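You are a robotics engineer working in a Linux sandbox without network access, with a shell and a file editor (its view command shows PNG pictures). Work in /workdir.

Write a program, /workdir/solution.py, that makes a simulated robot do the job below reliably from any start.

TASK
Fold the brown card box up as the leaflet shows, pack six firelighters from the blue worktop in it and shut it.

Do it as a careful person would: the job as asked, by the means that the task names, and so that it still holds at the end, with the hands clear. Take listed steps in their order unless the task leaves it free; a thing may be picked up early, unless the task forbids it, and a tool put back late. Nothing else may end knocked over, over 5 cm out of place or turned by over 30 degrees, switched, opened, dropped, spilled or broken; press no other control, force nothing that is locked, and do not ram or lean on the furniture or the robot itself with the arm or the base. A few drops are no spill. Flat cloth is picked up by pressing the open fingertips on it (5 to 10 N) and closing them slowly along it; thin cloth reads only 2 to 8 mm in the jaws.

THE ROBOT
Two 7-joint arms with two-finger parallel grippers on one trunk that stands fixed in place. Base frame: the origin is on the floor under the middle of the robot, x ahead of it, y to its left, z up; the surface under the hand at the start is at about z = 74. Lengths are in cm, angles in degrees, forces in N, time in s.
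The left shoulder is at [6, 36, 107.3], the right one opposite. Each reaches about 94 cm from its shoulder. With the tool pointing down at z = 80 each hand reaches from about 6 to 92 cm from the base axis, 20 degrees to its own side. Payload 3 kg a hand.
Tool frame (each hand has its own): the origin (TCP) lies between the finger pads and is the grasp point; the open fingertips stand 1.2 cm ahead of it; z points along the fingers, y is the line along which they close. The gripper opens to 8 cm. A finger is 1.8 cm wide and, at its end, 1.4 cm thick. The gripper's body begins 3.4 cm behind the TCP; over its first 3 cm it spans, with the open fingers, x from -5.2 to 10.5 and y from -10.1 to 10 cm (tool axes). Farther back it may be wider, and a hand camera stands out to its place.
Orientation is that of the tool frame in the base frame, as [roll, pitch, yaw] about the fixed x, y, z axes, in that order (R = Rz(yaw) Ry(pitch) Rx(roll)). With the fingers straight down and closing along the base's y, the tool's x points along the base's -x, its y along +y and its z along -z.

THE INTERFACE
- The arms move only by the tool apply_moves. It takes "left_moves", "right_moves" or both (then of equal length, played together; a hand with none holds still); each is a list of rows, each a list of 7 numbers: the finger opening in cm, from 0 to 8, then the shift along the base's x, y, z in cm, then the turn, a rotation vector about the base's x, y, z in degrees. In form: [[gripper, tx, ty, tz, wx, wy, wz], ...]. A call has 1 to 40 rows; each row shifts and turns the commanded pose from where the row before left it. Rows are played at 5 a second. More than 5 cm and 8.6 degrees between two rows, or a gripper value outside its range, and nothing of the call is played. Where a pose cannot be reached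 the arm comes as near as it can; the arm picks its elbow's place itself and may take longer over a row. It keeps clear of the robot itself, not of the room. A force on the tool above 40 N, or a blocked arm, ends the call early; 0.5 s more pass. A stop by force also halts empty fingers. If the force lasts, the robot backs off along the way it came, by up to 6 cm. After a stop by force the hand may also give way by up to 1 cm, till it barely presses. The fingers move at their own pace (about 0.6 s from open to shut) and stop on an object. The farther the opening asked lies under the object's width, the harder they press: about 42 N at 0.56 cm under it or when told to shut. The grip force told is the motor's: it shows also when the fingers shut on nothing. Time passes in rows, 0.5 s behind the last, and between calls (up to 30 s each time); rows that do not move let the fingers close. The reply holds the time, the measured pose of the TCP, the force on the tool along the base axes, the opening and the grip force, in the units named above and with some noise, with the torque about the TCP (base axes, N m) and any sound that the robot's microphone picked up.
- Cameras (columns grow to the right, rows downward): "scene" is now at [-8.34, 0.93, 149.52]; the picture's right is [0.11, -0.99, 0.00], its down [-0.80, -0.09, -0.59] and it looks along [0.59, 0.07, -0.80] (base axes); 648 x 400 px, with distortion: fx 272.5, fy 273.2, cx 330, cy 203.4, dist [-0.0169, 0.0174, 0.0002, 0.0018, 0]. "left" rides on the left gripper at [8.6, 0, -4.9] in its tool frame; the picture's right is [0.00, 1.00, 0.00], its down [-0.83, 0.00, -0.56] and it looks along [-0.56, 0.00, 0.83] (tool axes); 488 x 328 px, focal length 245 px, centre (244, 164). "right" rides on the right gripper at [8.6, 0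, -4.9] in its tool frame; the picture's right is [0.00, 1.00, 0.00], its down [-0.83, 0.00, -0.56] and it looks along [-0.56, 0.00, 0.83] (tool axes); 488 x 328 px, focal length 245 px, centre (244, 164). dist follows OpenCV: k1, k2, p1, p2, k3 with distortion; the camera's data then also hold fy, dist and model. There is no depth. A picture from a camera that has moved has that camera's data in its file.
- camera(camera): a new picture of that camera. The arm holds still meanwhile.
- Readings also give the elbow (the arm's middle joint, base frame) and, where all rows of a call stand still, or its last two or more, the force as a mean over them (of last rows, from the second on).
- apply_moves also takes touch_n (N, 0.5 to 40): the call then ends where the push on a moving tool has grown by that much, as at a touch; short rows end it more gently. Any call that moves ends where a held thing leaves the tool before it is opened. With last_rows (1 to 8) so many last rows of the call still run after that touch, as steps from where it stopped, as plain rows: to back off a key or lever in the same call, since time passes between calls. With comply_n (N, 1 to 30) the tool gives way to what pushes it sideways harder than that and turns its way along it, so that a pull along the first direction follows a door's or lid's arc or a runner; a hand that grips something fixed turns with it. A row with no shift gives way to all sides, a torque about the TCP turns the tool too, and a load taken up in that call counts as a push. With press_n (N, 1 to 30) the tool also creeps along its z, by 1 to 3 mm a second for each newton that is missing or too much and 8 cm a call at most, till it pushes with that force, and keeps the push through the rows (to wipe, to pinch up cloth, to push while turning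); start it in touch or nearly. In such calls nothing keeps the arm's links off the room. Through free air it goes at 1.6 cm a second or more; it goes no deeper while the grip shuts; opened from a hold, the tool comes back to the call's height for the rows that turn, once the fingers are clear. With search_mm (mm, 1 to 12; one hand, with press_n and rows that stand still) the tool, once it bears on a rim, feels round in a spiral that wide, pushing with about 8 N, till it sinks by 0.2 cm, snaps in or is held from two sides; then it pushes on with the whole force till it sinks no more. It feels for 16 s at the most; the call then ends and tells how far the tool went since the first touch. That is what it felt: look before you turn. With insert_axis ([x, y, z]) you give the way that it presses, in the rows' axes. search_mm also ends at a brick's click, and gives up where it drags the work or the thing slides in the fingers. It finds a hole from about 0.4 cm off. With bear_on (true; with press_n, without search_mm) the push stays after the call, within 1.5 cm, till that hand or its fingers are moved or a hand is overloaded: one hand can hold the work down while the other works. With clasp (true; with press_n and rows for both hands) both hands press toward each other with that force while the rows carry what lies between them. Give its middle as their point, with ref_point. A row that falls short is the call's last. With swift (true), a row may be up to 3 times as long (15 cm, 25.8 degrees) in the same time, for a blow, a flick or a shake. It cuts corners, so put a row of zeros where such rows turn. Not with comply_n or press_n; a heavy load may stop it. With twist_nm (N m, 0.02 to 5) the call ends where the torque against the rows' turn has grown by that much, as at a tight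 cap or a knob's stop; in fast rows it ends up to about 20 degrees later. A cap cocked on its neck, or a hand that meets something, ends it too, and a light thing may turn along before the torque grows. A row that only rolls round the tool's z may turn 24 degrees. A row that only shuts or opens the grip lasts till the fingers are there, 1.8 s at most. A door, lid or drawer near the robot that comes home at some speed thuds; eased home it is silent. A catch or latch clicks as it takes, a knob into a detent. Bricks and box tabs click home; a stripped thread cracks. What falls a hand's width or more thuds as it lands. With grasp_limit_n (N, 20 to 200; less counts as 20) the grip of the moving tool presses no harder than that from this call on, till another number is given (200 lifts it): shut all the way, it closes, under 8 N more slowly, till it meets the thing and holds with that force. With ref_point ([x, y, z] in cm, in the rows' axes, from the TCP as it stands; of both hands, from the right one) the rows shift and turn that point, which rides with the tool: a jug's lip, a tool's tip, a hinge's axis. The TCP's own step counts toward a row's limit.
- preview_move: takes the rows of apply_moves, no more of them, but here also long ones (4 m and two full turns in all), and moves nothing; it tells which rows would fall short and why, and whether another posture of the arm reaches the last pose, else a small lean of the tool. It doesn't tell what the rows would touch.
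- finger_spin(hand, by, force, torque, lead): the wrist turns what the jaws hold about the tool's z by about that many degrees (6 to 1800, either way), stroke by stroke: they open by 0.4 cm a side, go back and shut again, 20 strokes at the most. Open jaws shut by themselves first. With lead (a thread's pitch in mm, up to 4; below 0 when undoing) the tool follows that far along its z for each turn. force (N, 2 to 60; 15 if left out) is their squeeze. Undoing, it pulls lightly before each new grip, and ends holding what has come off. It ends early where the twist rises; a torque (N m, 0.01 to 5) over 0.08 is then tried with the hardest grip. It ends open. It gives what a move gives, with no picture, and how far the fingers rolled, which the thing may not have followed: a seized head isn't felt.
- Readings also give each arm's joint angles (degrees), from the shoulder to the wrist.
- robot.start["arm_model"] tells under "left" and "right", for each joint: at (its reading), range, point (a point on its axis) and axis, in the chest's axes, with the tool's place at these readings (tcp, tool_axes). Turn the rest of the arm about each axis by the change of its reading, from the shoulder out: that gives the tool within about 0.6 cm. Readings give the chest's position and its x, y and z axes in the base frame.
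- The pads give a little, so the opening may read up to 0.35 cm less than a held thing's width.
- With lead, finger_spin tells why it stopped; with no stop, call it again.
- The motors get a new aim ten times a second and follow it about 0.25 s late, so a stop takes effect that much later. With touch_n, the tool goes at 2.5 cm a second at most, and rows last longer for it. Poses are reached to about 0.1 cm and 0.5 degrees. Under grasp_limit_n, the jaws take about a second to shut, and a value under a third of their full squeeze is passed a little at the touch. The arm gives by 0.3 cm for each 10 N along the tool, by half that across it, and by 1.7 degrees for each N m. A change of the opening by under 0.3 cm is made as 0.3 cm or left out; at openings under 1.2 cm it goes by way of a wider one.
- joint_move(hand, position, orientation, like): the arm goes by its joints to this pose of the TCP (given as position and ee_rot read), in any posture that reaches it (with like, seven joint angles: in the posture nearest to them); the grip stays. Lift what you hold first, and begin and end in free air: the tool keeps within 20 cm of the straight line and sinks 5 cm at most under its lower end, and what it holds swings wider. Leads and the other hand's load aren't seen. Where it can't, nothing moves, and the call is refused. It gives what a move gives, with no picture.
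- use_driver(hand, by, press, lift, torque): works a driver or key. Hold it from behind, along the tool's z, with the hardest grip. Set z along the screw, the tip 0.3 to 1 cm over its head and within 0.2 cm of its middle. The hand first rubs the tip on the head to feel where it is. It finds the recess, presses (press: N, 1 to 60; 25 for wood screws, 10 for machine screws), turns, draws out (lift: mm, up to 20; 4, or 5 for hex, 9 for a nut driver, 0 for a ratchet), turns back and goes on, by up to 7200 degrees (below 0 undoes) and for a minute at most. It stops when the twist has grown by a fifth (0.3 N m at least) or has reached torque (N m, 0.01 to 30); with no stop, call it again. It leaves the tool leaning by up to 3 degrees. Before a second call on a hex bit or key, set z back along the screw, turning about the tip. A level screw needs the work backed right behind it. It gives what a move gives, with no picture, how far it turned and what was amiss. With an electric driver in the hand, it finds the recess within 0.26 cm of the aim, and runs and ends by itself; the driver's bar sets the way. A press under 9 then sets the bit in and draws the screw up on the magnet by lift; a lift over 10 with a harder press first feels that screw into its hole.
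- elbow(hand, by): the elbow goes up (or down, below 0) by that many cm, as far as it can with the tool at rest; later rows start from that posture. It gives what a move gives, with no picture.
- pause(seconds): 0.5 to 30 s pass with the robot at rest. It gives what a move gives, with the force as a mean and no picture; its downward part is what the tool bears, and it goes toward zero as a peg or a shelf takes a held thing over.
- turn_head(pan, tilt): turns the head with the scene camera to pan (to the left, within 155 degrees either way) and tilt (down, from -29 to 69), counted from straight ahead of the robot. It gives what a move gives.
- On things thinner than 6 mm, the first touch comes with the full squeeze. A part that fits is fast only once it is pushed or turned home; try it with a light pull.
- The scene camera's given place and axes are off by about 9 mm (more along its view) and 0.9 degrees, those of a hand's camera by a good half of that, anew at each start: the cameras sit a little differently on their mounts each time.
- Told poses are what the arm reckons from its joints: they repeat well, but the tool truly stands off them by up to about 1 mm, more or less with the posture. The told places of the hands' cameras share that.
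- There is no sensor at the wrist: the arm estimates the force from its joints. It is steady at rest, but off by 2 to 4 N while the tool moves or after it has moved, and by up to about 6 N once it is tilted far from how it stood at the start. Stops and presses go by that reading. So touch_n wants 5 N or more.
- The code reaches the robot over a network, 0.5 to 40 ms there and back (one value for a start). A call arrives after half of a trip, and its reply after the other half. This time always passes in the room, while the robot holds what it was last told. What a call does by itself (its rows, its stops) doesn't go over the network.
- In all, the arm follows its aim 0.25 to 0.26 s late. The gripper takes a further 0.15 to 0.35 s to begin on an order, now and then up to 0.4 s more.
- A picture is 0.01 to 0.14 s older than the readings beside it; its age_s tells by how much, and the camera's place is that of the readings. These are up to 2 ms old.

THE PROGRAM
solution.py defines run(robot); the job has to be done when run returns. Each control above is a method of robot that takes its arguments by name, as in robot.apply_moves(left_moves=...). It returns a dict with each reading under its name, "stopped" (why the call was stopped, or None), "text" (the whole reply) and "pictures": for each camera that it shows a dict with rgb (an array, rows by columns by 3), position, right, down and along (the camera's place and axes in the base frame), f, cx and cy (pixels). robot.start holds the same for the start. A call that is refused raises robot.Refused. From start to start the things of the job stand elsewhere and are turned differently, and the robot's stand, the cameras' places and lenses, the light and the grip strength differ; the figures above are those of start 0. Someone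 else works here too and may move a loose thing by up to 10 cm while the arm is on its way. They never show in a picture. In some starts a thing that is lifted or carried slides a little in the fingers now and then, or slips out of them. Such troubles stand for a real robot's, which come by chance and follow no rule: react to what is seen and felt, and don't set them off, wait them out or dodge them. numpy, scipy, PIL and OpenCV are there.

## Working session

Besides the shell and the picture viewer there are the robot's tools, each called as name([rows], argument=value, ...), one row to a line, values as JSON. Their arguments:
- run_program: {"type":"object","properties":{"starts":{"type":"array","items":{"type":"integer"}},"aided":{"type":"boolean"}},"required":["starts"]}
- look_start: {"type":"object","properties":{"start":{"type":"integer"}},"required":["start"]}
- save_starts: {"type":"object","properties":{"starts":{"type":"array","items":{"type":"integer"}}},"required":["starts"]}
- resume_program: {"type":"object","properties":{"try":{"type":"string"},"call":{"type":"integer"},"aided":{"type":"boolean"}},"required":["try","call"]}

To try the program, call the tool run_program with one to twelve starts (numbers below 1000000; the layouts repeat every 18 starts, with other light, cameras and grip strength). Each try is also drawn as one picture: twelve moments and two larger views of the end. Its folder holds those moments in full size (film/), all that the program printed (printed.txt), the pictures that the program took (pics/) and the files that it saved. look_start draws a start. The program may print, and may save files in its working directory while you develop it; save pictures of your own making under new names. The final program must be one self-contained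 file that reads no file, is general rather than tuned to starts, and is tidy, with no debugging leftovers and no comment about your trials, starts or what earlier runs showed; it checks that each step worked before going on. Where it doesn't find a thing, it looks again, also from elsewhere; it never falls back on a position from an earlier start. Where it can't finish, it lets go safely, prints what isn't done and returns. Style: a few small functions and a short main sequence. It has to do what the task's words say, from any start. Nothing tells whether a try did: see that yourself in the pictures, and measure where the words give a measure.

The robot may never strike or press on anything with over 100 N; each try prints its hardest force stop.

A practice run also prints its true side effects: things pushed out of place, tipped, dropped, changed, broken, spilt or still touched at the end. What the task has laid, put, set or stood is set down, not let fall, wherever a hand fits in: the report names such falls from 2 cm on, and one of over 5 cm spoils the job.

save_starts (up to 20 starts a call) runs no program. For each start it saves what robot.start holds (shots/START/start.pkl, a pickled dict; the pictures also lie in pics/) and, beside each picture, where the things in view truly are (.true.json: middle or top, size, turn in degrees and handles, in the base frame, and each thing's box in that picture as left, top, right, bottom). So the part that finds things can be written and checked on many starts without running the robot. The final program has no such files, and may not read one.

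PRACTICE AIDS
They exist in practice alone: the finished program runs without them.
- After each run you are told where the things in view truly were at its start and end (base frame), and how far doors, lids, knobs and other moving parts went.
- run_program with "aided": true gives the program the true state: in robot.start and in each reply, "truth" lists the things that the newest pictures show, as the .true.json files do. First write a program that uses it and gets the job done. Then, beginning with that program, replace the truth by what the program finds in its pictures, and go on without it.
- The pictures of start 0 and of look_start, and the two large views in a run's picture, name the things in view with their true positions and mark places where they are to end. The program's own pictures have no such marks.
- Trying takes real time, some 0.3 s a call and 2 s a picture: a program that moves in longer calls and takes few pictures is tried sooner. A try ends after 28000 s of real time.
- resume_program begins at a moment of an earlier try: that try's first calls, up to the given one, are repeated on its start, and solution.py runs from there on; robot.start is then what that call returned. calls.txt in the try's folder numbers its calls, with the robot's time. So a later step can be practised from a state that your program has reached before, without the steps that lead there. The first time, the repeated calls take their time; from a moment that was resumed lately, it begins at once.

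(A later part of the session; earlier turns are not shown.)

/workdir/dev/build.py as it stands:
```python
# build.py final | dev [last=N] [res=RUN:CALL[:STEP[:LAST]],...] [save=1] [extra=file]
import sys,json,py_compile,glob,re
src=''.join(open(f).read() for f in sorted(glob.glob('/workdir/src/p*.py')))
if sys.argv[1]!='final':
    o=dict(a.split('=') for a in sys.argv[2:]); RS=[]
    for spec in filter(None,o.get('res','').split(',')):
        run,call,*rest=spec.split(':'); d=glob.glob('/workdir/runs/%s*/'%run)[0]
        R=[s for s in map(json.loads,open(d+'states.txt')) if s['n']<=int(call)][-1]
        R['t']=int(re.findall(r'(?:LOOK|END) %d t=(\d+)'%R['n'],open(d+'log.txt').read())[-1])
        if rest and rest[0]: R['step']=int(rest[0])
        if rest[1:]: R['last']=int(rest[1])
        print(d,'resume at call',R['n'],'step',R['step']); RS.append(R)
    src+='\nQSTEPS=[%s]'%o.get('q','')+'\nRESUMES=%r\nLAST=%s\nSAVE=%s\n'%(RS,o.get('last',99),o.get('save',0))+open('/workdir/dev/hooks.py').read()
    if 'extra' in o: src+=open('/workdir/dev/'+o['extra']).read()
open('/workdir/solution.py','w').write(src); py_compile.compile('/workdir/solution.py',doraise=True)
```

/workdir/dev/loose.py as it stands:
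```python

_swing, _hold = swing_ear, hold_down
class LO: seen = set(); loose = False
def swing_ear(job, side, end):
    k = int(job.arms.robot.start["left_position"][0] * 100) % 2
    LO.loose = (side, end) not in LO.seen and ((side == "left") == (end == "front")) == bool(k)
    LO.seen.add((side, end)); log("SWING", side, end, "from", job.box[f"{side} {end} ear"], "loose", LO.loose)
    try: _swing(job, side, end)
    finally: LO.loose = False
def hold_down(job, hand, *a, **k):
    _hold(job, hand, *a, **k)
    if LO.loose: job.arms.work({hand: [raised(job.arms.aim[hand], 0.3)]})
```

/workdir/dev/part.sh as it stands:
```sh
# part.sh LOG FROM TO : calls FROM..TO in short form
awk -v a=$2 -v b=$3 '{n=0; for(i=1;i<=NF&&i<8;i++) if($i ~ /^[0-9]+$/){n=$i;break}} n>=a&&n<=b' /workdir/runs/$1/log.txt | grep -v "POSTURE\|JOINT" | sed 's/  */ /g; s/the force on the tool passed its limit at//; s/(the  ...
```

run_program(starts=[2,3,141,132], aided=true)

```text
start 2: the program ran to its end; ended at 1649 s after 868 calls; force stops 1, the hardest at 40 N; side effects: none; picture: runs/085_start2/film.png
truly, at the start (base frame, cm): brown card box middle [60.9, 5.2, 74.1], turned -72.0 degrees; firelighter middle [51.8, 25.0, 75.3], turned -93.0 degrees; brown card box inside top [61.1, 5.3, 74.3], turned -72.0 degrees; firelighter middle [68.0, 23.0, 75.3], turned 10.0 degrees; firelighter middle [51.7, -29.8, 75.3], turned 122.0 degrees; firelighter middle [76.9, -24.0, 75.3], turned 140.0 degrees; firelighter middle [54.6, -19.5, 75.3], turned 68.0 degrees; firelighter middle [62.2, 30.8, 75.3], turned -58.0 degrees; brown card box left side middle [57.4, 15.8, 74.1], turned to 0.0 degrees (shut 90.0, open 0.0); brown card box left front ear middle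 [48.7, 12.9, 74.1], turned to 0.0 degrees (shut 90.0, open 0.0); brown card box left back ear middle [66.0, 18.6, 74.1], turned to 0.0 degrees (shut 90.0, open 0.0); brown card box right front ear middle [55.6, -8.2, 74.1], turned to 0.0 degrees (shut 90.0, open 0.0); brown card box left lid wing middle [74.8, 20.5, 74.1], turned to 0.0 degrees (shut 90.0, open 0.0); brown card box right side middle [64.4, -5.3, 74.1], turned to 0.0 degrees (shut 90.0, open 0.0); brown card box front wall middle [52.3, 2.4, 74.1], turned to -0.0 degrees (shut 90.0, open 0.0); brown card box back wall middle [69.6, 8.1, 74.1], turned to -0.0 degrees (shut 90.0, open 0.0)
truly, at the end (base frame, cm): brown card box inside top [54.0, 6.0, 74.3], turned -179.0 degrees; brown card box wall top middle [53.9, 13.0, 78.1], turned to 86.4 degrees (shut 90.0, open 0.0); brown card box front wall middle [53.9, 13.3, 76.1], turned to 89.2 degrees (shut 90.0, open 0.0); brown card box inner wall middle [53.9, 12.6, 76.2], turned to 92.6 degrees (shut 90.0, open 0.0); brown card box lid flap middle [53.9, 12.2, 76.5], turned to 87.1 degrees (shut 90.0, open 0.0); brown card box lid middle [54.0, 5.5, 78.0], turned to 92.3 degrees (shut 90.0, open 0.0); brown card box right lid wing middle [45.4, 5.6, 76.6], turned to 93.0 degrees (shut 90.0, open 0.0); brown card box right side middle [44.8, 6.0, 76.1], turned to 88.9 degrees (shut 90.0, open 0.0); brown card box left side middle [63.2, 6.3, 76.1], turned to 89.5 degrees (shut 90.0, open 0.0)
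truly, parts that move: brown card box left side turns from 90 (shut) to 0 (open) degrees: 0 at the start, 0 to 148.3 on the way, 89.5 at the end; brown card box left front ear turns from 90 (shut) to 0 (open) degrees: 0 at the start, -28.2 to 140.7 on the way, 89.5 at the end; brown card box left back ear turns from 90 (shut) to 0 (open) degrees: 0 at the start, -28.9 to 140.8 on the way, 89.3 at the end; brown card box right front ear turns from 90 (shut) to 0 (open) degrees: 0 at the start, -24.7 to 139.5 on the way, 89.5 at the end; brown card box left lid wing turns from 90 (shut) to 0 (open) degrees: 0 at the start, 0 to 154.8 on the way, 90.1 at the end; brown card box right side turns from 90 (shut) to 0 (open) degrees: 0 at the start, 0 to 146.7 on the way, 88.9 at the end; brown card box front wall turns from 90 (shut) to 0 (open) degrees: -0 at the start, -0.9 to 90.9 on the way, 89.2 at the end; brown card box back wall turns from 90 (shut) to 0 (open) degrees: -0 at the start, -0.2 to 90.6 on the way, 87.7 at the end
raising the right side: stopped in row 1 (right hand): the force on the tool passed its limit at 40 N (the readings are from after the stop); the commanded pose is now the measured one
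The box is folded, packed and shut.

start 3: the program ran to its end; ended at 1635 s after 842 calls; force stops 0; side effects: none; picture: runs/085_start3/film.png
truly, at the start (base frame, cm): brown card box middle [49.4, -4.7, 74.1], turned 70.0 degrees; firelighter middle [49.4, 20.2, 75.3], turned -69.0 degrees; brown card box inside top [49.2, -4.6, 74.3], turned 70.0 degrees; firelighter middle [66.7, 19.2, 75.3], turned 3.0 degrees; firelighter middle [67.5, -15.4, 75.3], turned 150.0 degrees; firelighter middle [40.8, -25.5, 75.3], turned 81.0 degrees; firelighter middle [38.8, -34.0, 75.3], turned 102.0 degrees; firelighter middle [60.4, 31.1, 75.3], turned -47.0 degrees; brown card box left front ear middle [54.3, -18.3, 74.1], turned to 0.0 degrees (shut 90.0, open 0.0); brown card box left side middle [45.6, -15.2, 74.1], turned to 0.0 degrees (shut 90.0, open 0.0); brown card box right back ear middle [44.6, 8.8, 74.1], turned to 0.0 degrees (shut 90.0, open 0.0); brown card box right side middle [53.1, 5.8, 74.1], turned to 0.0 degrees (shut 90.0, open 0.0); brown card box front wall middle [58.0, -7.8, 74.1], turned to -0.0 degrees (shut 90.0, open 0.0); brown card box wall top middle [60.1, -8.6, 74.1], turned to -0.0 degrees (shut 90.0, open 0.0); brown card box inner wall middle [62.2, -9.3, 74.1], turned to 0.0 degrees (shut 90.0, open 0.0); brown card box right lid wing middle [35.9, 10.9, 74.1], turned to 0.0 degrees (shut 90.0, open 0.0)
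truly, at the end (base frame, cm): brown card box inside top [44.8, 6.3, 74.3], turned 180.0 degrees; brown card box wall top middle [44.9, 13.3, 78.1], turned to 86.3 degrees (shut 90.0, open 0.0); brown card box front wall middle [44.9, 13.7, 76.1], turned to 89.2 degrees (shut 90.0, open 0.0); brown card box inner wall middle [44.9, 13.0, 76.2], turned to 92.7 degrees (shut 90.0, open 0.0); brown card box lid flap middle [44.9, 12.5, 76.6], turned to 86.2 degrees (shut 90.0, open 0.0); brown card box left side middle [54.0, 6.4, 76.1], turned to 90.2 degrees (shut 90.0, open 0.0); brown card box lid middle [44.8, 5.8, 78.1], turned to 93.0 degrees (shut 90.0, open 0.0); brown card box right lid wing middle [36.2, 6.1, 76.6], turned to 93.2 degrees (shut 90.0, open 0.0); brown card box right side middle [35.6, 6.5, 76.1], turned to 88.9 degrees (shut 90.0, open 0.0)
truly, parts that move: brown card box left front ear turns from 90 (shut) to 0 (open) degrees: 0 at the start, -32.3 to 139.4 on the way, 89.5 at the end; brown card box left side turns from 90 (shut) to 0 (open) degrees: 0 at the start, 0 to 149.4 on the way, 90.2 at the end; brown card box right back ear turns from 90 (shut) to 0 (open) degrees: 0 at the start, -30.5 to 139.1 on the way, 89.2 at the end; brown card box right side turns from 90 (shut) to 0 (open) degrees: 0 at the start, 0 to 148.7 on the way, 88.9 at the end; brown card box front wall turns from 90 (shut) to 0 (open) degrees: -0 at the start, -0.3 to 90.7 on the way, 89.2 at the end; brown card box wall top turns from 90 (shut) to 0 (open) degrees: -0 at the start, -0.1 to 97.2 on the way, 86.3 at the end; brown card box inner wall turns from 90 (shut) to 0 (open) degrees: 0 at the start, 0 to 107.8 on the way, 92.7 at the end; brown card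 box right lid wing turns from 90 (shut) to 0 (open) degrees: 0 at the start, 0 to 157.4 on the way, 93.2 at the end
The box is folded, packed and shut.

start 141: the program ran to its end; ended at 1692 s after 857 calls; force stops 1, the hardest at 40 N; side effects: none; picture: runs/085_start141/film.png
truly, at the start (base frame, cm): brown card box middle [44.9, -5.6, 74.1], turned -73.0 degrees; firelighter middle [32.9, -26.1, 75.3], turned 30.0 degrees; brown card box inside top [45.0, -5.5, 74.3], turned -73.0 degrees; firelighter middle [57.8, -32.8, 75.3], turned 117.0 degrees; firelighter middle [53.1, 25.8, 75.3], turned 41.0 degrees; firelighter middle [53.0, -22.6, 75.3], turned 174.0 degrees; firelighter middle [36.3, 34.7, 75.3], turned -46.0 degrees; firelighter middle [33.2, 26.2, 75.3], turned -52.0 degrees; brown card box right side middle [48.1, -16.2, 74.1], turned to 0.0 degrees (shut 90.0, open 0.0); brown card box right front ear middle [39.2, -18.8, 74.1], turned to 0.0 degrees (shut 90.0, open 0.0); brown card box left lid wing middle [59.2, 9.3, 74.1], turned to 0.0 degrees (shut 90.0, open 0.0); brown card box right back ear middle [56.7, -13.6, 74.1], turned to 0.0 degrees (shut 90.0, open 0.0); brown card box left back ear middle [50.4, 7.6, 74.1], turned to 0.0 degrees (shut 90.0, open 0.0); brown card box front wall middle [36.1, -8.2, 74.1], turned to -0.0 degrees (shut 90.0, open 0.0); brown card box wall top middle [33.9, -8.8, 74.1], turned to -0.0 degrees (shut 90.0, open 0.0); brown card box back wall middle [53.6, -3.0, 74.1], turned to -0.0 degrees (shut 90.0, open 0.0)
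truly, at the end (base frame, cm): brown card box middle [44.9, 6.3, 74.1], turned 180.0 degrees; brown card box inside top [44.9, 6.1, 74.3], turned 180.0 degrees; brown card box wall top middle [44.9, 13.2, 78.1], turned to 85.8 degrees (shut 90.0, open 0.0); brown card box front wall middle [44.9, 13.5, 76.1], turned to 89.2 degrees (shut 90.0, open 0.0); brown card box inner wall middle [44.9, 12.8, 76.2], turned to 93.1 degrees (shut 90.0, open 0.0); brown card box lid flap middle [44.9, 12.3, 76.6], turned to 86.2 degrees (shut 90.0, open 0.0); brown card box left side middle [54.0, 6.3, 76.1], turned to 89.4 degrees (shut 90.0, open 0.0); brown card box lid middle [44.9, 5.6, 78.1], turned to 93.0 degrees (shut 90.0, open 0.0); brown card box right lid wing middle [36.3, 5.8, 76.6], turned to 94.7 degrees (shut 90.0, open 0.0); brown card box right side middle [35.7, 6.3, 76.1], turned to 89.0 degrees (shut 90.0, open 0.0)
truly, parts that move: brown card box right side turns from 90 (shut) to 0 (open) degrees: 0 at the start, 0 to 148.9 on the way, 89 at the end; brown card box right front ear turns from 90 (shut) to 0 (open) degrees: 0 at the start, -30.5 to 140.3 on the way, 89.5 at the end; brown card box left lid wing turns from 90 (shut) to 0 (open) degrees: 0 at the start, 0 to 158.3 on the way, 89.9 at the end; brown card box right back ear turns from 90 (shut) to 0 (open) degrees: 0 at the start, -31.2 to 139 on the way, 89.2 at the end; brown card box left back ear turns from 90 (shut) to 0 (open) degrees: 0 at the start, -28.9 to 139.4 on the way, 89.3 at the end; brown card box front wall turns from 90 (shut) to 0 (open) degrees: -0 at the start, -0.6 to 90.3 on the way, 89.2 at the end; brown card box wall top turns from 90 (shut) to 0 (open) degrees: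 -0 at the start, -0.1 to 97.3 on the way, 85.8 at the end; brown card box back wall turns from 90 (shut) to 0 (open) degrees: -0 at the start, -0.3 to 90.6 on the way, 86.7 at the end
moving the box: stopped in row 10 (right hand): the force on the tool passed its limit at 40 N (the readings are from after the stop); the commanded pose is now the measured one
The box is folded, packed and shut.

start 132: the program ran to its end; ended at 1644 s after 852 calls; force stops 2, the hardest at 40 N; side effects: none; picture: runs/085_start132/film.png
truly, at the start (base frame, cm): brown card box middle [53.0, -2.3, 74.1], turned -71.0 degrees; firelighter middle [63.0, 18.0, 75.3], turned 10.0 degrees; brown card box inside top [53.1, -2.2, 74.3], turned -71.0 degrees; firelighter middle [50.6, 16.1, 75.3], turned -88.0 degrees; firelighter middle [63.6, 24.9, 75.3], turned -76.0 degrees; firelighter middle [75.6, -21.0, 75.3], turned 178.0 degrees; firelighter middle [50.5, -23.9, 75.3], turned 73.0 degrees; firelighter middle [44.3, -31.2, 75.3], turned 84.0 degrees; brown card box left back ear middle [57.8, 11.2, 74.1], turned to 0.0 degrees (shut 90.0, open 0.0); brown card box left lid wing middle [66.5, 13.3, 74.1], turned to 0.0 degrees (shut 90.0, open 0.0); brown card box left side middle [49.3, 8.2, 74.1], turned to 0.0 degrees (shut 90.0, open 0.0); brown card box right front ear middle [48.0, -15.8, 74.1], turned to 0.0 degrees (shut 90.0, open 0.0); brown card box right side middle [56.7, -12.8, 74.1], turned to 0.0 degrees (shut 90.0, open 0.0); brown card box back wall middle [61.6, 0.7, 74.1], turned to -0.0 degrees (shut 90.0, open 0.0); brown card box lid middle [69.7, 3.6, 74.1], turned to 0.0 degrees (shut 90.0, open 0.0); brown card box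 right back ear middle [65.2, -9.7, 74.1], turned to 0.0 degrees (shut 90.0, open 0.0)
truly, at the end (base frame, cm): brown card box inside top [49.0, 6.1, 74.3], turned -180.0 degrees; brown card box wall top middle [49.0, 13.1, 78.1], turned to 86.6 degrees (shut 90.0, open 0.0); brown card box front wall middle [49.0, 13.5, 76.1], turned to 89.2 degrees (shut 90.0, open 0.0); brown card box inner wall middle [49.0, 12.8, 76.2], turned to 92.3 degrees (shut 90.0, open 0.0); brown card box lid flap middle [49.0, 12.4, 76.4], turned to 87.3 degrees (shut 90.0, open 0.0); brown card box lid middle [49.0, 5.7, 78.0], turned to 92.3 degrees (shut 90.0, open 0.0); brown card box left side middle [58.2, 6.3, 76.1], turned to 89.8 degrees (shut 90.0, open 0.0); brown card box right lid wing middle [40.4, 5.9, 76.6], turned to 94.4 degrees (shut 90.0, open 0.0); brown card box right side middle [39.8, 6.2, 76.1], turned to 88.9 degrees (shut 90.0, open 0.0)
truly, parts that move: brown card box left back ear turns from 90 (shut) to 0 (open) degrees: 0 at the start, -30.8 to 138.6 on the way, 89.4 at the end; brown card box left lid wing turns from 90 (shut) to 0 (open) degrees: 0 at the start, 0 to 158.9 on the way, 90.1 at the end; brown card box left side turns from 90 (shut) to 0 (open) degrees: 0 at the start, 0 to 148.8 on the way, 89.8 at the end; brown card box right front ear turns from 90 (shut) to 0 (open) degrees: 0 at the start, -31.7 to 139.8 on the way, 89.5 at the end; brown card box right side turns from 90 (shut) to 0 (open) degrees: 0 at the start, 0 to 149.2 on the way, 88.9 at the end; brown card box back wall turns from 90 (shut) to 0 (open) degrees: -0 at the start, -0.3 to 90.6 on the way, 88.1 at the end; brown card box lid turns from 90 (shut) to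 0 (open) degrees: 0 at the start, -0.6 to 92.3 on the way, 92.3 at the end; brown card box right back ear turns from 90 (shut) to 0 (open) degrees: 0 at the start, -32.4 to 138.7 on the way, 89.3 at the end
moving the box: stopped in row 20 (right hand): the force on the tool passed its limit at 40 N (the readings are from after the stop); the commanded pose is now the measured one
The box is folded, packed and shut.
```

```bash
cd /workdir; for d in runs/085_start*; do echo == $d; grep "SWING" $d/log.txt | tr '\n' '|'; echo; done; n=$(grep -B1 "loose True" runs/085_start141/log.txt | head -1 | awk '{print $NF}'); bash dev/part.sh 085_start141 $n $((n+22)) 150
```

```text
== runs/085_start132
SWING left front from -12 loose True|SWING right front from -8 loose False|SWING left back from -12 loose False|SWING right back from -12 loose True|
== runs/085_start141
SWING left front from -12 loose False|SWING right front from -12 loose True|SWING left back from -12 loose True|SWING right back from -12 loose False|
== runs/085_start2
SWING left front from -12 loose False|SWING right front from -4 loose True|SWING left back from -12 loose True|SWING right back from -8 loose False|
== runs/085_start3
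SWING left front from -12 loose True|SWING right front from -12 loose False|SWING left back from -16 loose False|SWING right back from -12 loose True|
LOOK 303 t=583 [ 45.4 6.1 -90.2] err [ 0.14 0.02 -0.2 ] Ls:90/88 Lfe:82/82 Lbe:-12/-12 Rs:90/88 Rfe:-14/-13 Rbe:-15/-14 Rw:18/0
DO folding the right front ear 303
 . 306 hold_down:743 r g0.00 F[ 0 -1 0] [ 45.3 6.1 74.2 270. ] 
 . 307 press:244 r g0.00 F[-2 -3 6] [ 45.3 6.1 74.2 270. ] 
 . 308 press:247 r g0.00 F[-4 -4 14] [ 45.3 6.1 74.2 270. ] 
 . 309 hold_down:1374 r g0.00 F[ 0 -2 6] [ 45.3 6.1 74.2 270. ] 
 . 311 swing_ear:835 l g3.97 F[0 1 2] [ 45.2 6.1 74.2 270. ] 
 . 312 pinch:238 l g0.29 F[0 1 1] [ 45.3 6.1 74.2 270. ] Rfe:0 Rs:90
 . 313 swing_ear:837 l g0.29 F[ 3 -1 0] [ 45.3 6.2 74.2 270. ] Rfe:140
 . 314 swing_ear:838 l g0.29 F[ 2 -1 0] r g0.00 F[-1 2 6] [ 45.3 6.2 74.2 270. ] 
 . 315 swing_ear:839 l g0.27 F[ 1 -1 0] [ 45.2 6.2 74.2 270. ] Rfe:85
 . 316 swing_ear:840 l g2.50 F[0 0 1] [ 45.3 6.1 74.2 270. ] Rfe:82 Rs:88
 . 317 swing_ear:841 l g2.50 F[-1 -1 0] [ 45.3 6.1 74.2 270. ] 
LOOK 324 t=629 [ 45.5 6.2 -90.5] err [ 0.19 0.06 -0.46] Ls:90/88 Lfe:80/82 Lbe:-12/-12 Rs:90/88 Rfe:82/82 Rbe:-15/-14 Rw:18/0
DO folding the left back ear 324
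```

```bash
cd /workdir && sed -i 's/raised(job.arms.aim\[hand\], 0.3)/raised(job.arms.aim[hand], 1.2)/' dev/loose.py && python3 dev/build.py dev extra=loose.py; grep -n "BADVIEW\|PRINT" runs/085_start141/log.txt | head; grep LOOK runs/085_start141/log.txt | cut -c1-190 | head -8
```

```text
83:PRINT 110 moving the box: stopped in row 10 (right hand): the force on the tool passed its limit at 40 N (the readings are from after the stop); the commanded pose is now the measured one
646:PRINT 857 The box is folded, packed and shut.
LOOK 103 t=176 [44.9 -5.6 16.5] err [ 0.03  0.   -0.46] 
LOOK 119 t=208 [44.4 -4.5 51.8] err [ 0.15 -0.01 -0.16] 
LOOK 134 t=235 [46.8 -6.  81.6] err [ 0.14 -0.1  -0.39] Rs:-3/0
LOOK 147 t=261 [36.8 -0.4 89. ] err [ 0.18 -0.06  0.01] Rs:-3/0
LOOK 160 t=283 [35.7 -0.  89.8] err [ 0.11 -0.05 -0.15] Lw:17/0 Rs:-3/0
LOOK 179 t=332 [35.4 -0.1 89.5] err [ 0.2  -0.04 -0.5 ] Ls:69/69 Lfe:-6/0 Lw:17/0
LOOK 193 t=361 [42.   0.1  0.2] err [ 0.01 -0.    0.17] Ls:69/69
LOOK 206 t=387 [ 35.7  -0.1 -90. ] err [ 0.14  0.02 -0.01] Ls:69/68 Rw:19/0
```

run_program(starts=[2,3,4,5], aided=true)

```text
start 2: the program ran to its end; ended at 1769 s after 918 calls; force stops 0; side effects: none; picture: runs/086_start2/film.png
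truly, at the start (base frame, cm): brown card box middle [60.9, 5.2, 74.1], turned -72.0 degrees; firelighter middle [51.8, 25.0, 75.3], turned -93.0 degrees; brown card box inside top [61.1, 5.3, 74.3], turned -72.0 degrees; firelighter middle [68.0, 23.0, 75.3], turned 10.0 degrees; firelighter middle [51.7, -29.8, 75.3], turned 122.0 degrees; firelighter middle [76.9, -24.0, 75.3], turned 140.0 degrees; firelighter middle [54.6, -19.5, 75.3], turned 68.0 degrees; firelighter middle [62.2, 30.8, 75.3], turned -58.0 degrees; brown card box left side middle [57.4, 15.8, 74.1], turned to 0.0 degrees (shut 90.0, open 0.0); brown card box left front ear middle [48.7, 12.9, 74.1], turned to 0.0 degrees (shut 90.0, open 0.0); brown card box left back ear middle [66.0, 18.6, 74.1], turned to 0.0 degrees (shut 90.0, open 0.0); brown card box right front ear middle [55.6, -8.2, 74.1], turned to 0.0 degrees (shut 90.0, open 0.0); brown card box left lid wing middle [74.8, 20.5, 74.1], turned to 0.0 degrees (shut 90.0, open 0.0); brown card box right side middle [64.4, -5.3, 74.1], turned to 0.0 degrees (shut 90.0, open 0.0); brown card box front wall middle [52.3, 2.4, 74.1], turned to -0.0 degrees (shut 90.0, open 0.0); brown card box back wall middle [69.6, 8.1, 74.1], turned to -0.0 degrees (shut 90.0, open 0.0)
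truly, at the end (base frame, cm): brown card box inside top [53.9, 6.0, 74.3], turned -180.0 degrees; brown card box wall top middle [53.8, 13.0, 78.1], turned to 85.9 degrees (shut 90.0, open 0.0); brown card box front wall middle [53.8, 13.4, 76.1], turned to 89.2 degrees (shut 90.0, open 0.0); brown card box inner wall middle [53.8, 12.6, 76.2], turned to 93.0 degrees (shut 90.0, open 0.0); brown card box lid flap middle [53.8, 12.2, 76.5], turned to 86.0 degrees (shut 90.0, open 0.0); brown card box lid middle [53.9, 5.5, 78.1], turned to 93.2 degrees (shut 90.0, open 0.0); brown card box right lid wing middle [45.3, 5.6, 76.6], turned to 93.5 degrees (shut 90.0, open 0.0); brown card box right side middle [44.7, 6.1, 76.1], turned to 89.2 degrees (shut 90.0, open 0.0); brown card box left side middle [63.0, 6.2, 76.1], turned to 89.2 degrees (shut 90.0, open 0.0)
truly, parts that move: brown card box left side turns from 90 (shut) to 0 (open) degrees: 0 at the start, 0 to 157.6 on the way, 89.2 at the end; brown card box left front ear turns from 90 (shut) to 0 (open) degrees: 0 at the start, -60.8 to 140.1 on the way, 89.5 at the end; brown card box left back ear turns from 90 (shut) to 0 (open) degrees: 0 at the start, -61.3 to 138.5 on the way, 89.2 at the end; brown card box right front ear turns from 90 (shut) to 0 (open) degrees: 0 at the start, -28.1 to 140.1 on the way, 89.5 at the end; brown card box left lid wing turns from 90 (shut) to 0 (open) degrees: 0 at the start, 0 to 157.2 on the way, 89.9 at the end; brown card box right side turns from 90 (shut) to 0 (open) degrees: 0 at the start, 0 to 148.3 on the way, 89.2 at the end; brown card box front wall turns from 90 (shut) to 0 (open) degrees: -0 at the start, -0.1 to 90.8 on the way, 89.2 at the end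; brown card box back wall turns from 90 (shut) to 0 (open) degrees: -0 at the start, -0.4 to 90.6 on the way, 86.7 at the end
The box is folded, packed and shut.

start 3: the program ran to its end; ended at 1788 s after 919 calls; force stops 0; side effects: none; picture: runs/086_start3/film.png
truly, at the start (base frame, cm): brown card box middle [49.4, -4.7, 74.1], turned 70.0 degrees; firelighter middle [49.4, 20.2, 75.3], turned -69.0 degrees; brown card box inside top [49.2, -4.6, 74.3], turned 70.0 degrees; firelighter middle [66.7, 19.2, 75.3], turned 3.0 degrees; firelighter middle [67.5, -15.4, 75.3], turned 150.0 degrees; firelighter middle [40.8, -25.5, 75.3], turned 81.0 degrees; firelighter middle [38.8, -34.0, 75.3], turned 102.0 degrees; firelighter middle [60.4, 31.1, 75.3], turned -47.0 degrees; brown card box left front ear middle [54.3, -18.3, 74.1], turned to 0.0 degrees (shut 90.0, open 0.0); brown card box left side middle [45.6, -15.2, 74.1], turned to 0.0 degrees (shut 90.0, open 0.0); brown card box right back ear middle [44.6, 8.8, 74.1], turned to 0.0 degrees (shut 90.0, open 0.0); brown card box right side middle [53.1, 5.8, 74.1], turned to 0.0 degrees (shut 90.0, open 0.0); brown card box front wall middle [58.0, -7.8, 74.1], turned to -0.0 degrees (shut 90.0, open 0.0); brown card box wall top middle [60.1, -8.6, 74.1], turned to -0.0 degrees (shut 90.0, open 0.0); brown card box inner wall middle [62.2, -9.3, 74.1], turned to 0.0 degrees (shut 90.0, open 0.0); brown card box right lid wing middle [35.9, 10.9, 74.1], turned to 0.0 degrees (shut 90.0, open 0.0)
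truly, at the end (base frame, cm): brown card box inside top [44.8, 6.1, 74.3], turned -180.0 degrees; brown card box wall top middle [44.8, 13.2, 78.1], turned to 86.2 degrees (shut 90.0, open 0.0); brown card box front wall middle [44.8, 13.5, 76.1], turned to 89.2 degrees (shut 90.0, open 0.0); brown card box inner wall middle [44.8, 12.8, 76.2], turned to 92.7 degrees (shut 90.0, open 0.0); brown card box lid flap middle [44.8, 12.3, 76.6], turned to 86.2 degrees (shut 90.0, open 0.0); brown card box left side middle [54.0, 6.3, 76.1], turned to 90.2 degrees (shut 90.0, open 0.0); brown card box lid middle [44.8, 5.6, 78.1], turned to 92.9 degrees (shut 90.0, open 0.0); brown card box right lid wing middle [36.2, 5.8, 76.6], turned to 94.1 degrees (shut 90.0, open 0.0)
truly, parts that move: brown card box left front ear turns from 90 (shut) to 0 (open) degrees: 0 at the start, -26.9 to 140.8 on the way, 89.5 at the end; brown card box left side turns from 90 (shut) to 0 (open) degrees: 0 at the start, 0 to 147.5 on the way, 90.2 at the end; brown card box right back ear turns from 90 (shut) to 0 (open) degrees: 0 at the start, -31.5 to 139.6 on the way, 89.2 at the end; brown card box right side turns from 90 (shut) to 0 (open) degrees: 0 at the start, 0 to 149 on the way, 89 at the end; brown card box front wall turns from 90 (shut) to 0 (open) degrees: -0 at the start, -0.5 to 90.7 on the way, 89.2 at the end; brown card box wall top turns from 90 (shut) to 0 (open) degrees: -0 at the start, -0.1 to 96.2 on the way, 86.2 at the end; brown card box inner wall turns from 90 (shut) to 0 (open) degrees: 0 at the start, 0 to 109 on the way, 92.7 at the end; brown card box right lid wing turns from 90 (shut) to 0 (open) degrees: 0 at the start, 0 to 158.6 on the way,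 94.1 at the end
The box is folded, packed and shut.

start 4: the program ran to its end; ended at 1755 s after 906 calls; force stops 0; side effects: none; picture: runs/086_start4/film.png
truly, at the start (base frame, cm): brown card box middle [50.7, 4.7, 74.1], turned -70.0 degrees; firelighter middle [46.5, 28.1, 75.3], turned -120.0 degrees; brown card box inside top [50.9, 4.8, 74.3], turned -70.0 degrees; firelighter middle [65.4, 29.5, 75.3], turned -4.0 degrees; firelighter middle [41.3, -16.6, 75.3], turned 78.0 degrees; firelighter middle [55.2, -16.5, 75.3], turned 135.0 degrees; firelighter middle [45.9, 43.0, 75.3], turned -59.0 degrees; firelighter middle [48.2, -24.5, 75.3], turned 71.0 degrees; brown card box right side middle [54.6, -5.7, 74.1], turned to 0.0 degrees (shut 90.0, open 0.0); brown card box right back ear middle [63.1, -2.6, 74.1], turned to 0.0 degrees (shut 90.0, open 0.0); brown card box right front ear middle [45.9, -8.9, 74.1], turned to 0.0 degrees (shut 90.0, open 0.0); brown card box left lid wing middle [64.1, 20.4, 74.1], turned to 0.0 degrees (shut 90.0, open 0.0); brown card box left back ear middle [55.4, 18.2, 74.1], turned to 0.0 degrees (shut 90.0, open 0.0); brown card box right lid wing middle [71.1, 1.4, 74.1], turned to 0.0 degrees (shut 90.0, open 0.0); brown card box back wall middle [59.3, 7.9, 74.1], turned to -0.0 degrees (shut 90.0, open 0.0); brown card box left side middle [46.9, 15.1, 74.1], turned to 0.0 degrees (shut 90.0, open 0.0)
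truly, at the end (base frame, cm): brown card box inside top [44.9, 6.1, 74.3], turned 180.0 degrees; brown card box wall top middle [45.0, 13.1, 78.1], turned to 86.6 degrees (shut 90.0, open 0.0); brown card box front wall middle [45.0, 13.4, 76.1], turned to 89.2 degrees (shut 90.0, open 0.0); brown card box inner wall middle [45.0, 12.7, 76.2], turned to 92.4 degrees (shut 90.0, open 0.0); brown card box lid flap middle [45.0, 12.3, 76.6], turned to 86.1 degrees (shut 90.0, open 0.0); brown card box lid middle [44.9, 5.5, 78.1], turned to 93.1 degrees (shut 90.0, open 0.0); brown card box left side middle [54.1, 6.2, 76.1], turned to 89.9 degrees (shut 90.0, open 0.0); brown card box right lid wing middle [36.3, 5.8, 76.6], turned to 93.5 degrees (shut 90.0, open 0.0)
truly, parts that move: brown card box right side turns from 90 (shut) to 0 (open) degrees: 0 at the start, 0 to 149.1 on the way, 89.1 at the end; brown card box right back ear turns from 90 (shut) to 0 (open) degrees: 0 at the start, -32 to 139.8 on the way, 89.2 at the end; brown card box right front ear turns from 90 (shut) to 0 (open) degrees: 0 at the start, -31.3 to 140.9 on the way, 89.5 at the end; brown card box left lid wing turns from 90 (shut) to 0 (open) degrees: 0 at the start, 0 to 156.2 on the way, 89.8 at the end; brown card box left back ear turns from 90 (shut) to 0 (open) degrees: 0 at the start, -28.7 to 139.7 on the way, 89.2 at the end; brown card box right lid wing turns from 90 (shut) to 0 (open) degrees: 0 at the start, 0 to 157.5 on the way, 93.5 at the end; brown card box back wall turns from 90 (shut) to 0 (open) degrees: -0 at the start, -0.7 to 90.6 on the way, 86.7 at the end; brown card box left side turns from 90 (shut) to 0 (open) degrees: 0 at the start, 0 to 148.3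 on the way, 89.9 at the end
The box is folded, packed and shut.

start 5: the program ran to its end; ended at 1809 s after 921 calls; force stops 0; side effects: none; picture: runs/086_start5/film.png
truly, at the start (base frame, cm): brown card box middle [49.6, 12.4, 74.1], turned -109.0 degrees; firelighter middle [54.6, 40.4, 75.3], turned -25.0 degrees; brown card box inside top [49.7, 12.3, 74.3], turned -109.0 degrees; firelighter middle [43.0, -6.9, 75.3], turned 58.0 degrees; firelighter middle [63.8, 30.2, 75.3], turned 50.0 degrees; firelighter middle [42.1, 31.7, 75.3], turned -68.0 degrees; firelighter middle [58.3, -9.6, 75.3], turned 127.0 degrees; firelighter middle [49.3, -25.4, 75.3], turned 105.0 degrees; brown card box left front ear middle [44.5, 25.9, 74.1], turned to 0.0 degrees (shut 90.0, open 0.0); brown card box left side middle [53.2, 22.9, 74.1], turned to 0.0 degrees (shut 90.0, open 0.0); brown card box front wall middle [40.9, 15.4, 74.1], turned to -0.0 degrees (shut 90.0, open 0.0); brown card box wall top middle [38.8, 16.1, 74.1], turned to -0.0 degrees (shut 90.0, open 0.0); brown card box inner wall middle [36.7, 16.9, 74.1], turned to 0.0 degrees (shut 90.0, open 0.0); brown card box right back ear middle [54.5, -1.0, 74.1], turned to 0.0 degrees (shut 90.0, open 0.0); brown card box left back ear middle [61.7, 19.9, 74.1], turned to 0.0 degrees (shut 90.0, open 0.0); brown card box right side middle [45.9, 1.9, 74.1], turned to 0.0 degrees (shut 90.0, open 0.0)
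truly, at the end (base frame, cm): brown card box inside top [44.9, 6.2, 74.3], turned -179.0 degrees; brown card box wall top middle [44.8, 13.2, 78.1], turned to 86.2 degrees (shut 90.0, open 0.0); brown card box front wall middle [44.8, 13.5, 76.1], turned to 89.2 degrees (shut 90.0, open 0.0); brown card box inner wall middle [44.8, 12.8, 76.2], turned to 92.7 degrees (shut 90.0, open 0.0); brown card box lid flap middle [44.8, 12.4, 76.6], turned to 87.8 degrees (shut 90.0, open 0.0); brown card box left side middle [54.0, 6.4, 76.1], turned to 89.7 degrees (shut 90.0, open 0.0); brown card box lid middle [44.9, 5.7, 78.1], turned to 91.7 degrees (shut 90.0, open 0.0); brown card box right lid wing middle [36.3, 5.9, 76.6], turned to 93.3 degrees (shut 90.0, open 0.0)
truly, parts that move: brown card box left front ear turns from 90 (shut) to 0 (open) degrees: 0 at the start, -32 to 139.3 on the way, 89.5 at the end; brown card box left side turns from 90 (shut) to 0 (open) degrees: 0 at the start, 0 to 149.3 on the way, 89.7 at the end; brown card box front wall turns from 90 (shut) to 0 (open) degrees: -0 at the start, -0.1 to 90.6 on the way, 89.2 at the end; brown card box wall top turns from 90 (shut) to 0 (open) degrees: -0 at the start, -0.1 to 97.5 on the way, 86.2 at the end; brown card box inner wall turns from 90 (shut) to 0 (open) degrees: 0 at the start, 0 to 108.6 on the way, 92.7 at the end; brown card box right back ear turns from 90 (shut) to 0 (open) degrees: 0 at the start, -26.2 to 138.7 on the way, 89.3 at the end; brown card box left back ear turns from 90 (shut) to 0 (open) degrees: 0 at the start, -32.6 to 138.6 on the way, 89.4 at the end; brown card box right side turns from 90 (shut) to 0 (open) degrees: 0 at the start, 0 to 147 on the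 way, 88.8 at the end
The box is folded, packed and shut.
```

```bash
cd /workdir && cp -r src src_087 && python3 dev/build.py final && wc solution.py && grep -c "def run" solution.py && awk 'length>100' solution.py | wc -l; grep SWING runs/086_start*/log.txt | head -60
```

```text
 1259  6656 54879 solution.py
1
0
runs/086_start2/log.txt:SWING left front from -20 loose False
runs/086_start2/log.txt:SWING right front from -8 loose True
runs/086_start2/log.txt:SWING right front from 44.00082853466902 loose False
runs/086_start2/log.txt:SWING left back from -20 loose True
runs/086_start2/log.txt:SWING left back from -0.20019662397754945 loose False
runs/086_start2/log.txt:SWING right back from -12 loose False
runs/086_start3/log.txt:SWING left front from -8 loose True
runs/086_start3/log.txt:SWING left front from 31.99828837500334 loose False
runs/086_start3/log.txt:SWING right front from -12 loose False
runs/086_start3/log.txt:SWING left back from -8 loose False
runs/086_start3/log.txt:SWING right back from -12 loose True
runs/086_start3/log.txt:SWING right back from -2.6195168539190936 loose False
runs/086_start4/log.txt:SWING left front from -12 loose True
runs/086_start4/log.txt:SWING left front from 36.01262496657646 loose False
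runs/086_start4/log.txt:SWING right front from -12 loose False
runs/086_start4/log.txt:SWING left back from -12 loose False
runs/086_start4/log.txt:SWING right back from -12 loose True
runs/086_start4/log.txt:SWING right back from -0.1848879506682938 loose False
runs/086_start5/log.txt:SWING left front from -12 loose False
runs/086_start5/log.txt:SWING right front from -8 loose True
runs/086_start5/log.txt:SWING right front from 48.00053353512589 loose False
runs/086_start5/log.txt:SWING left back from -16 loose True
runs/086_start5/log.txt:SWING left back from -0.16274737400892883 loose False
runs/086_start5/log.txt:SWING right back from -8 loose False
```

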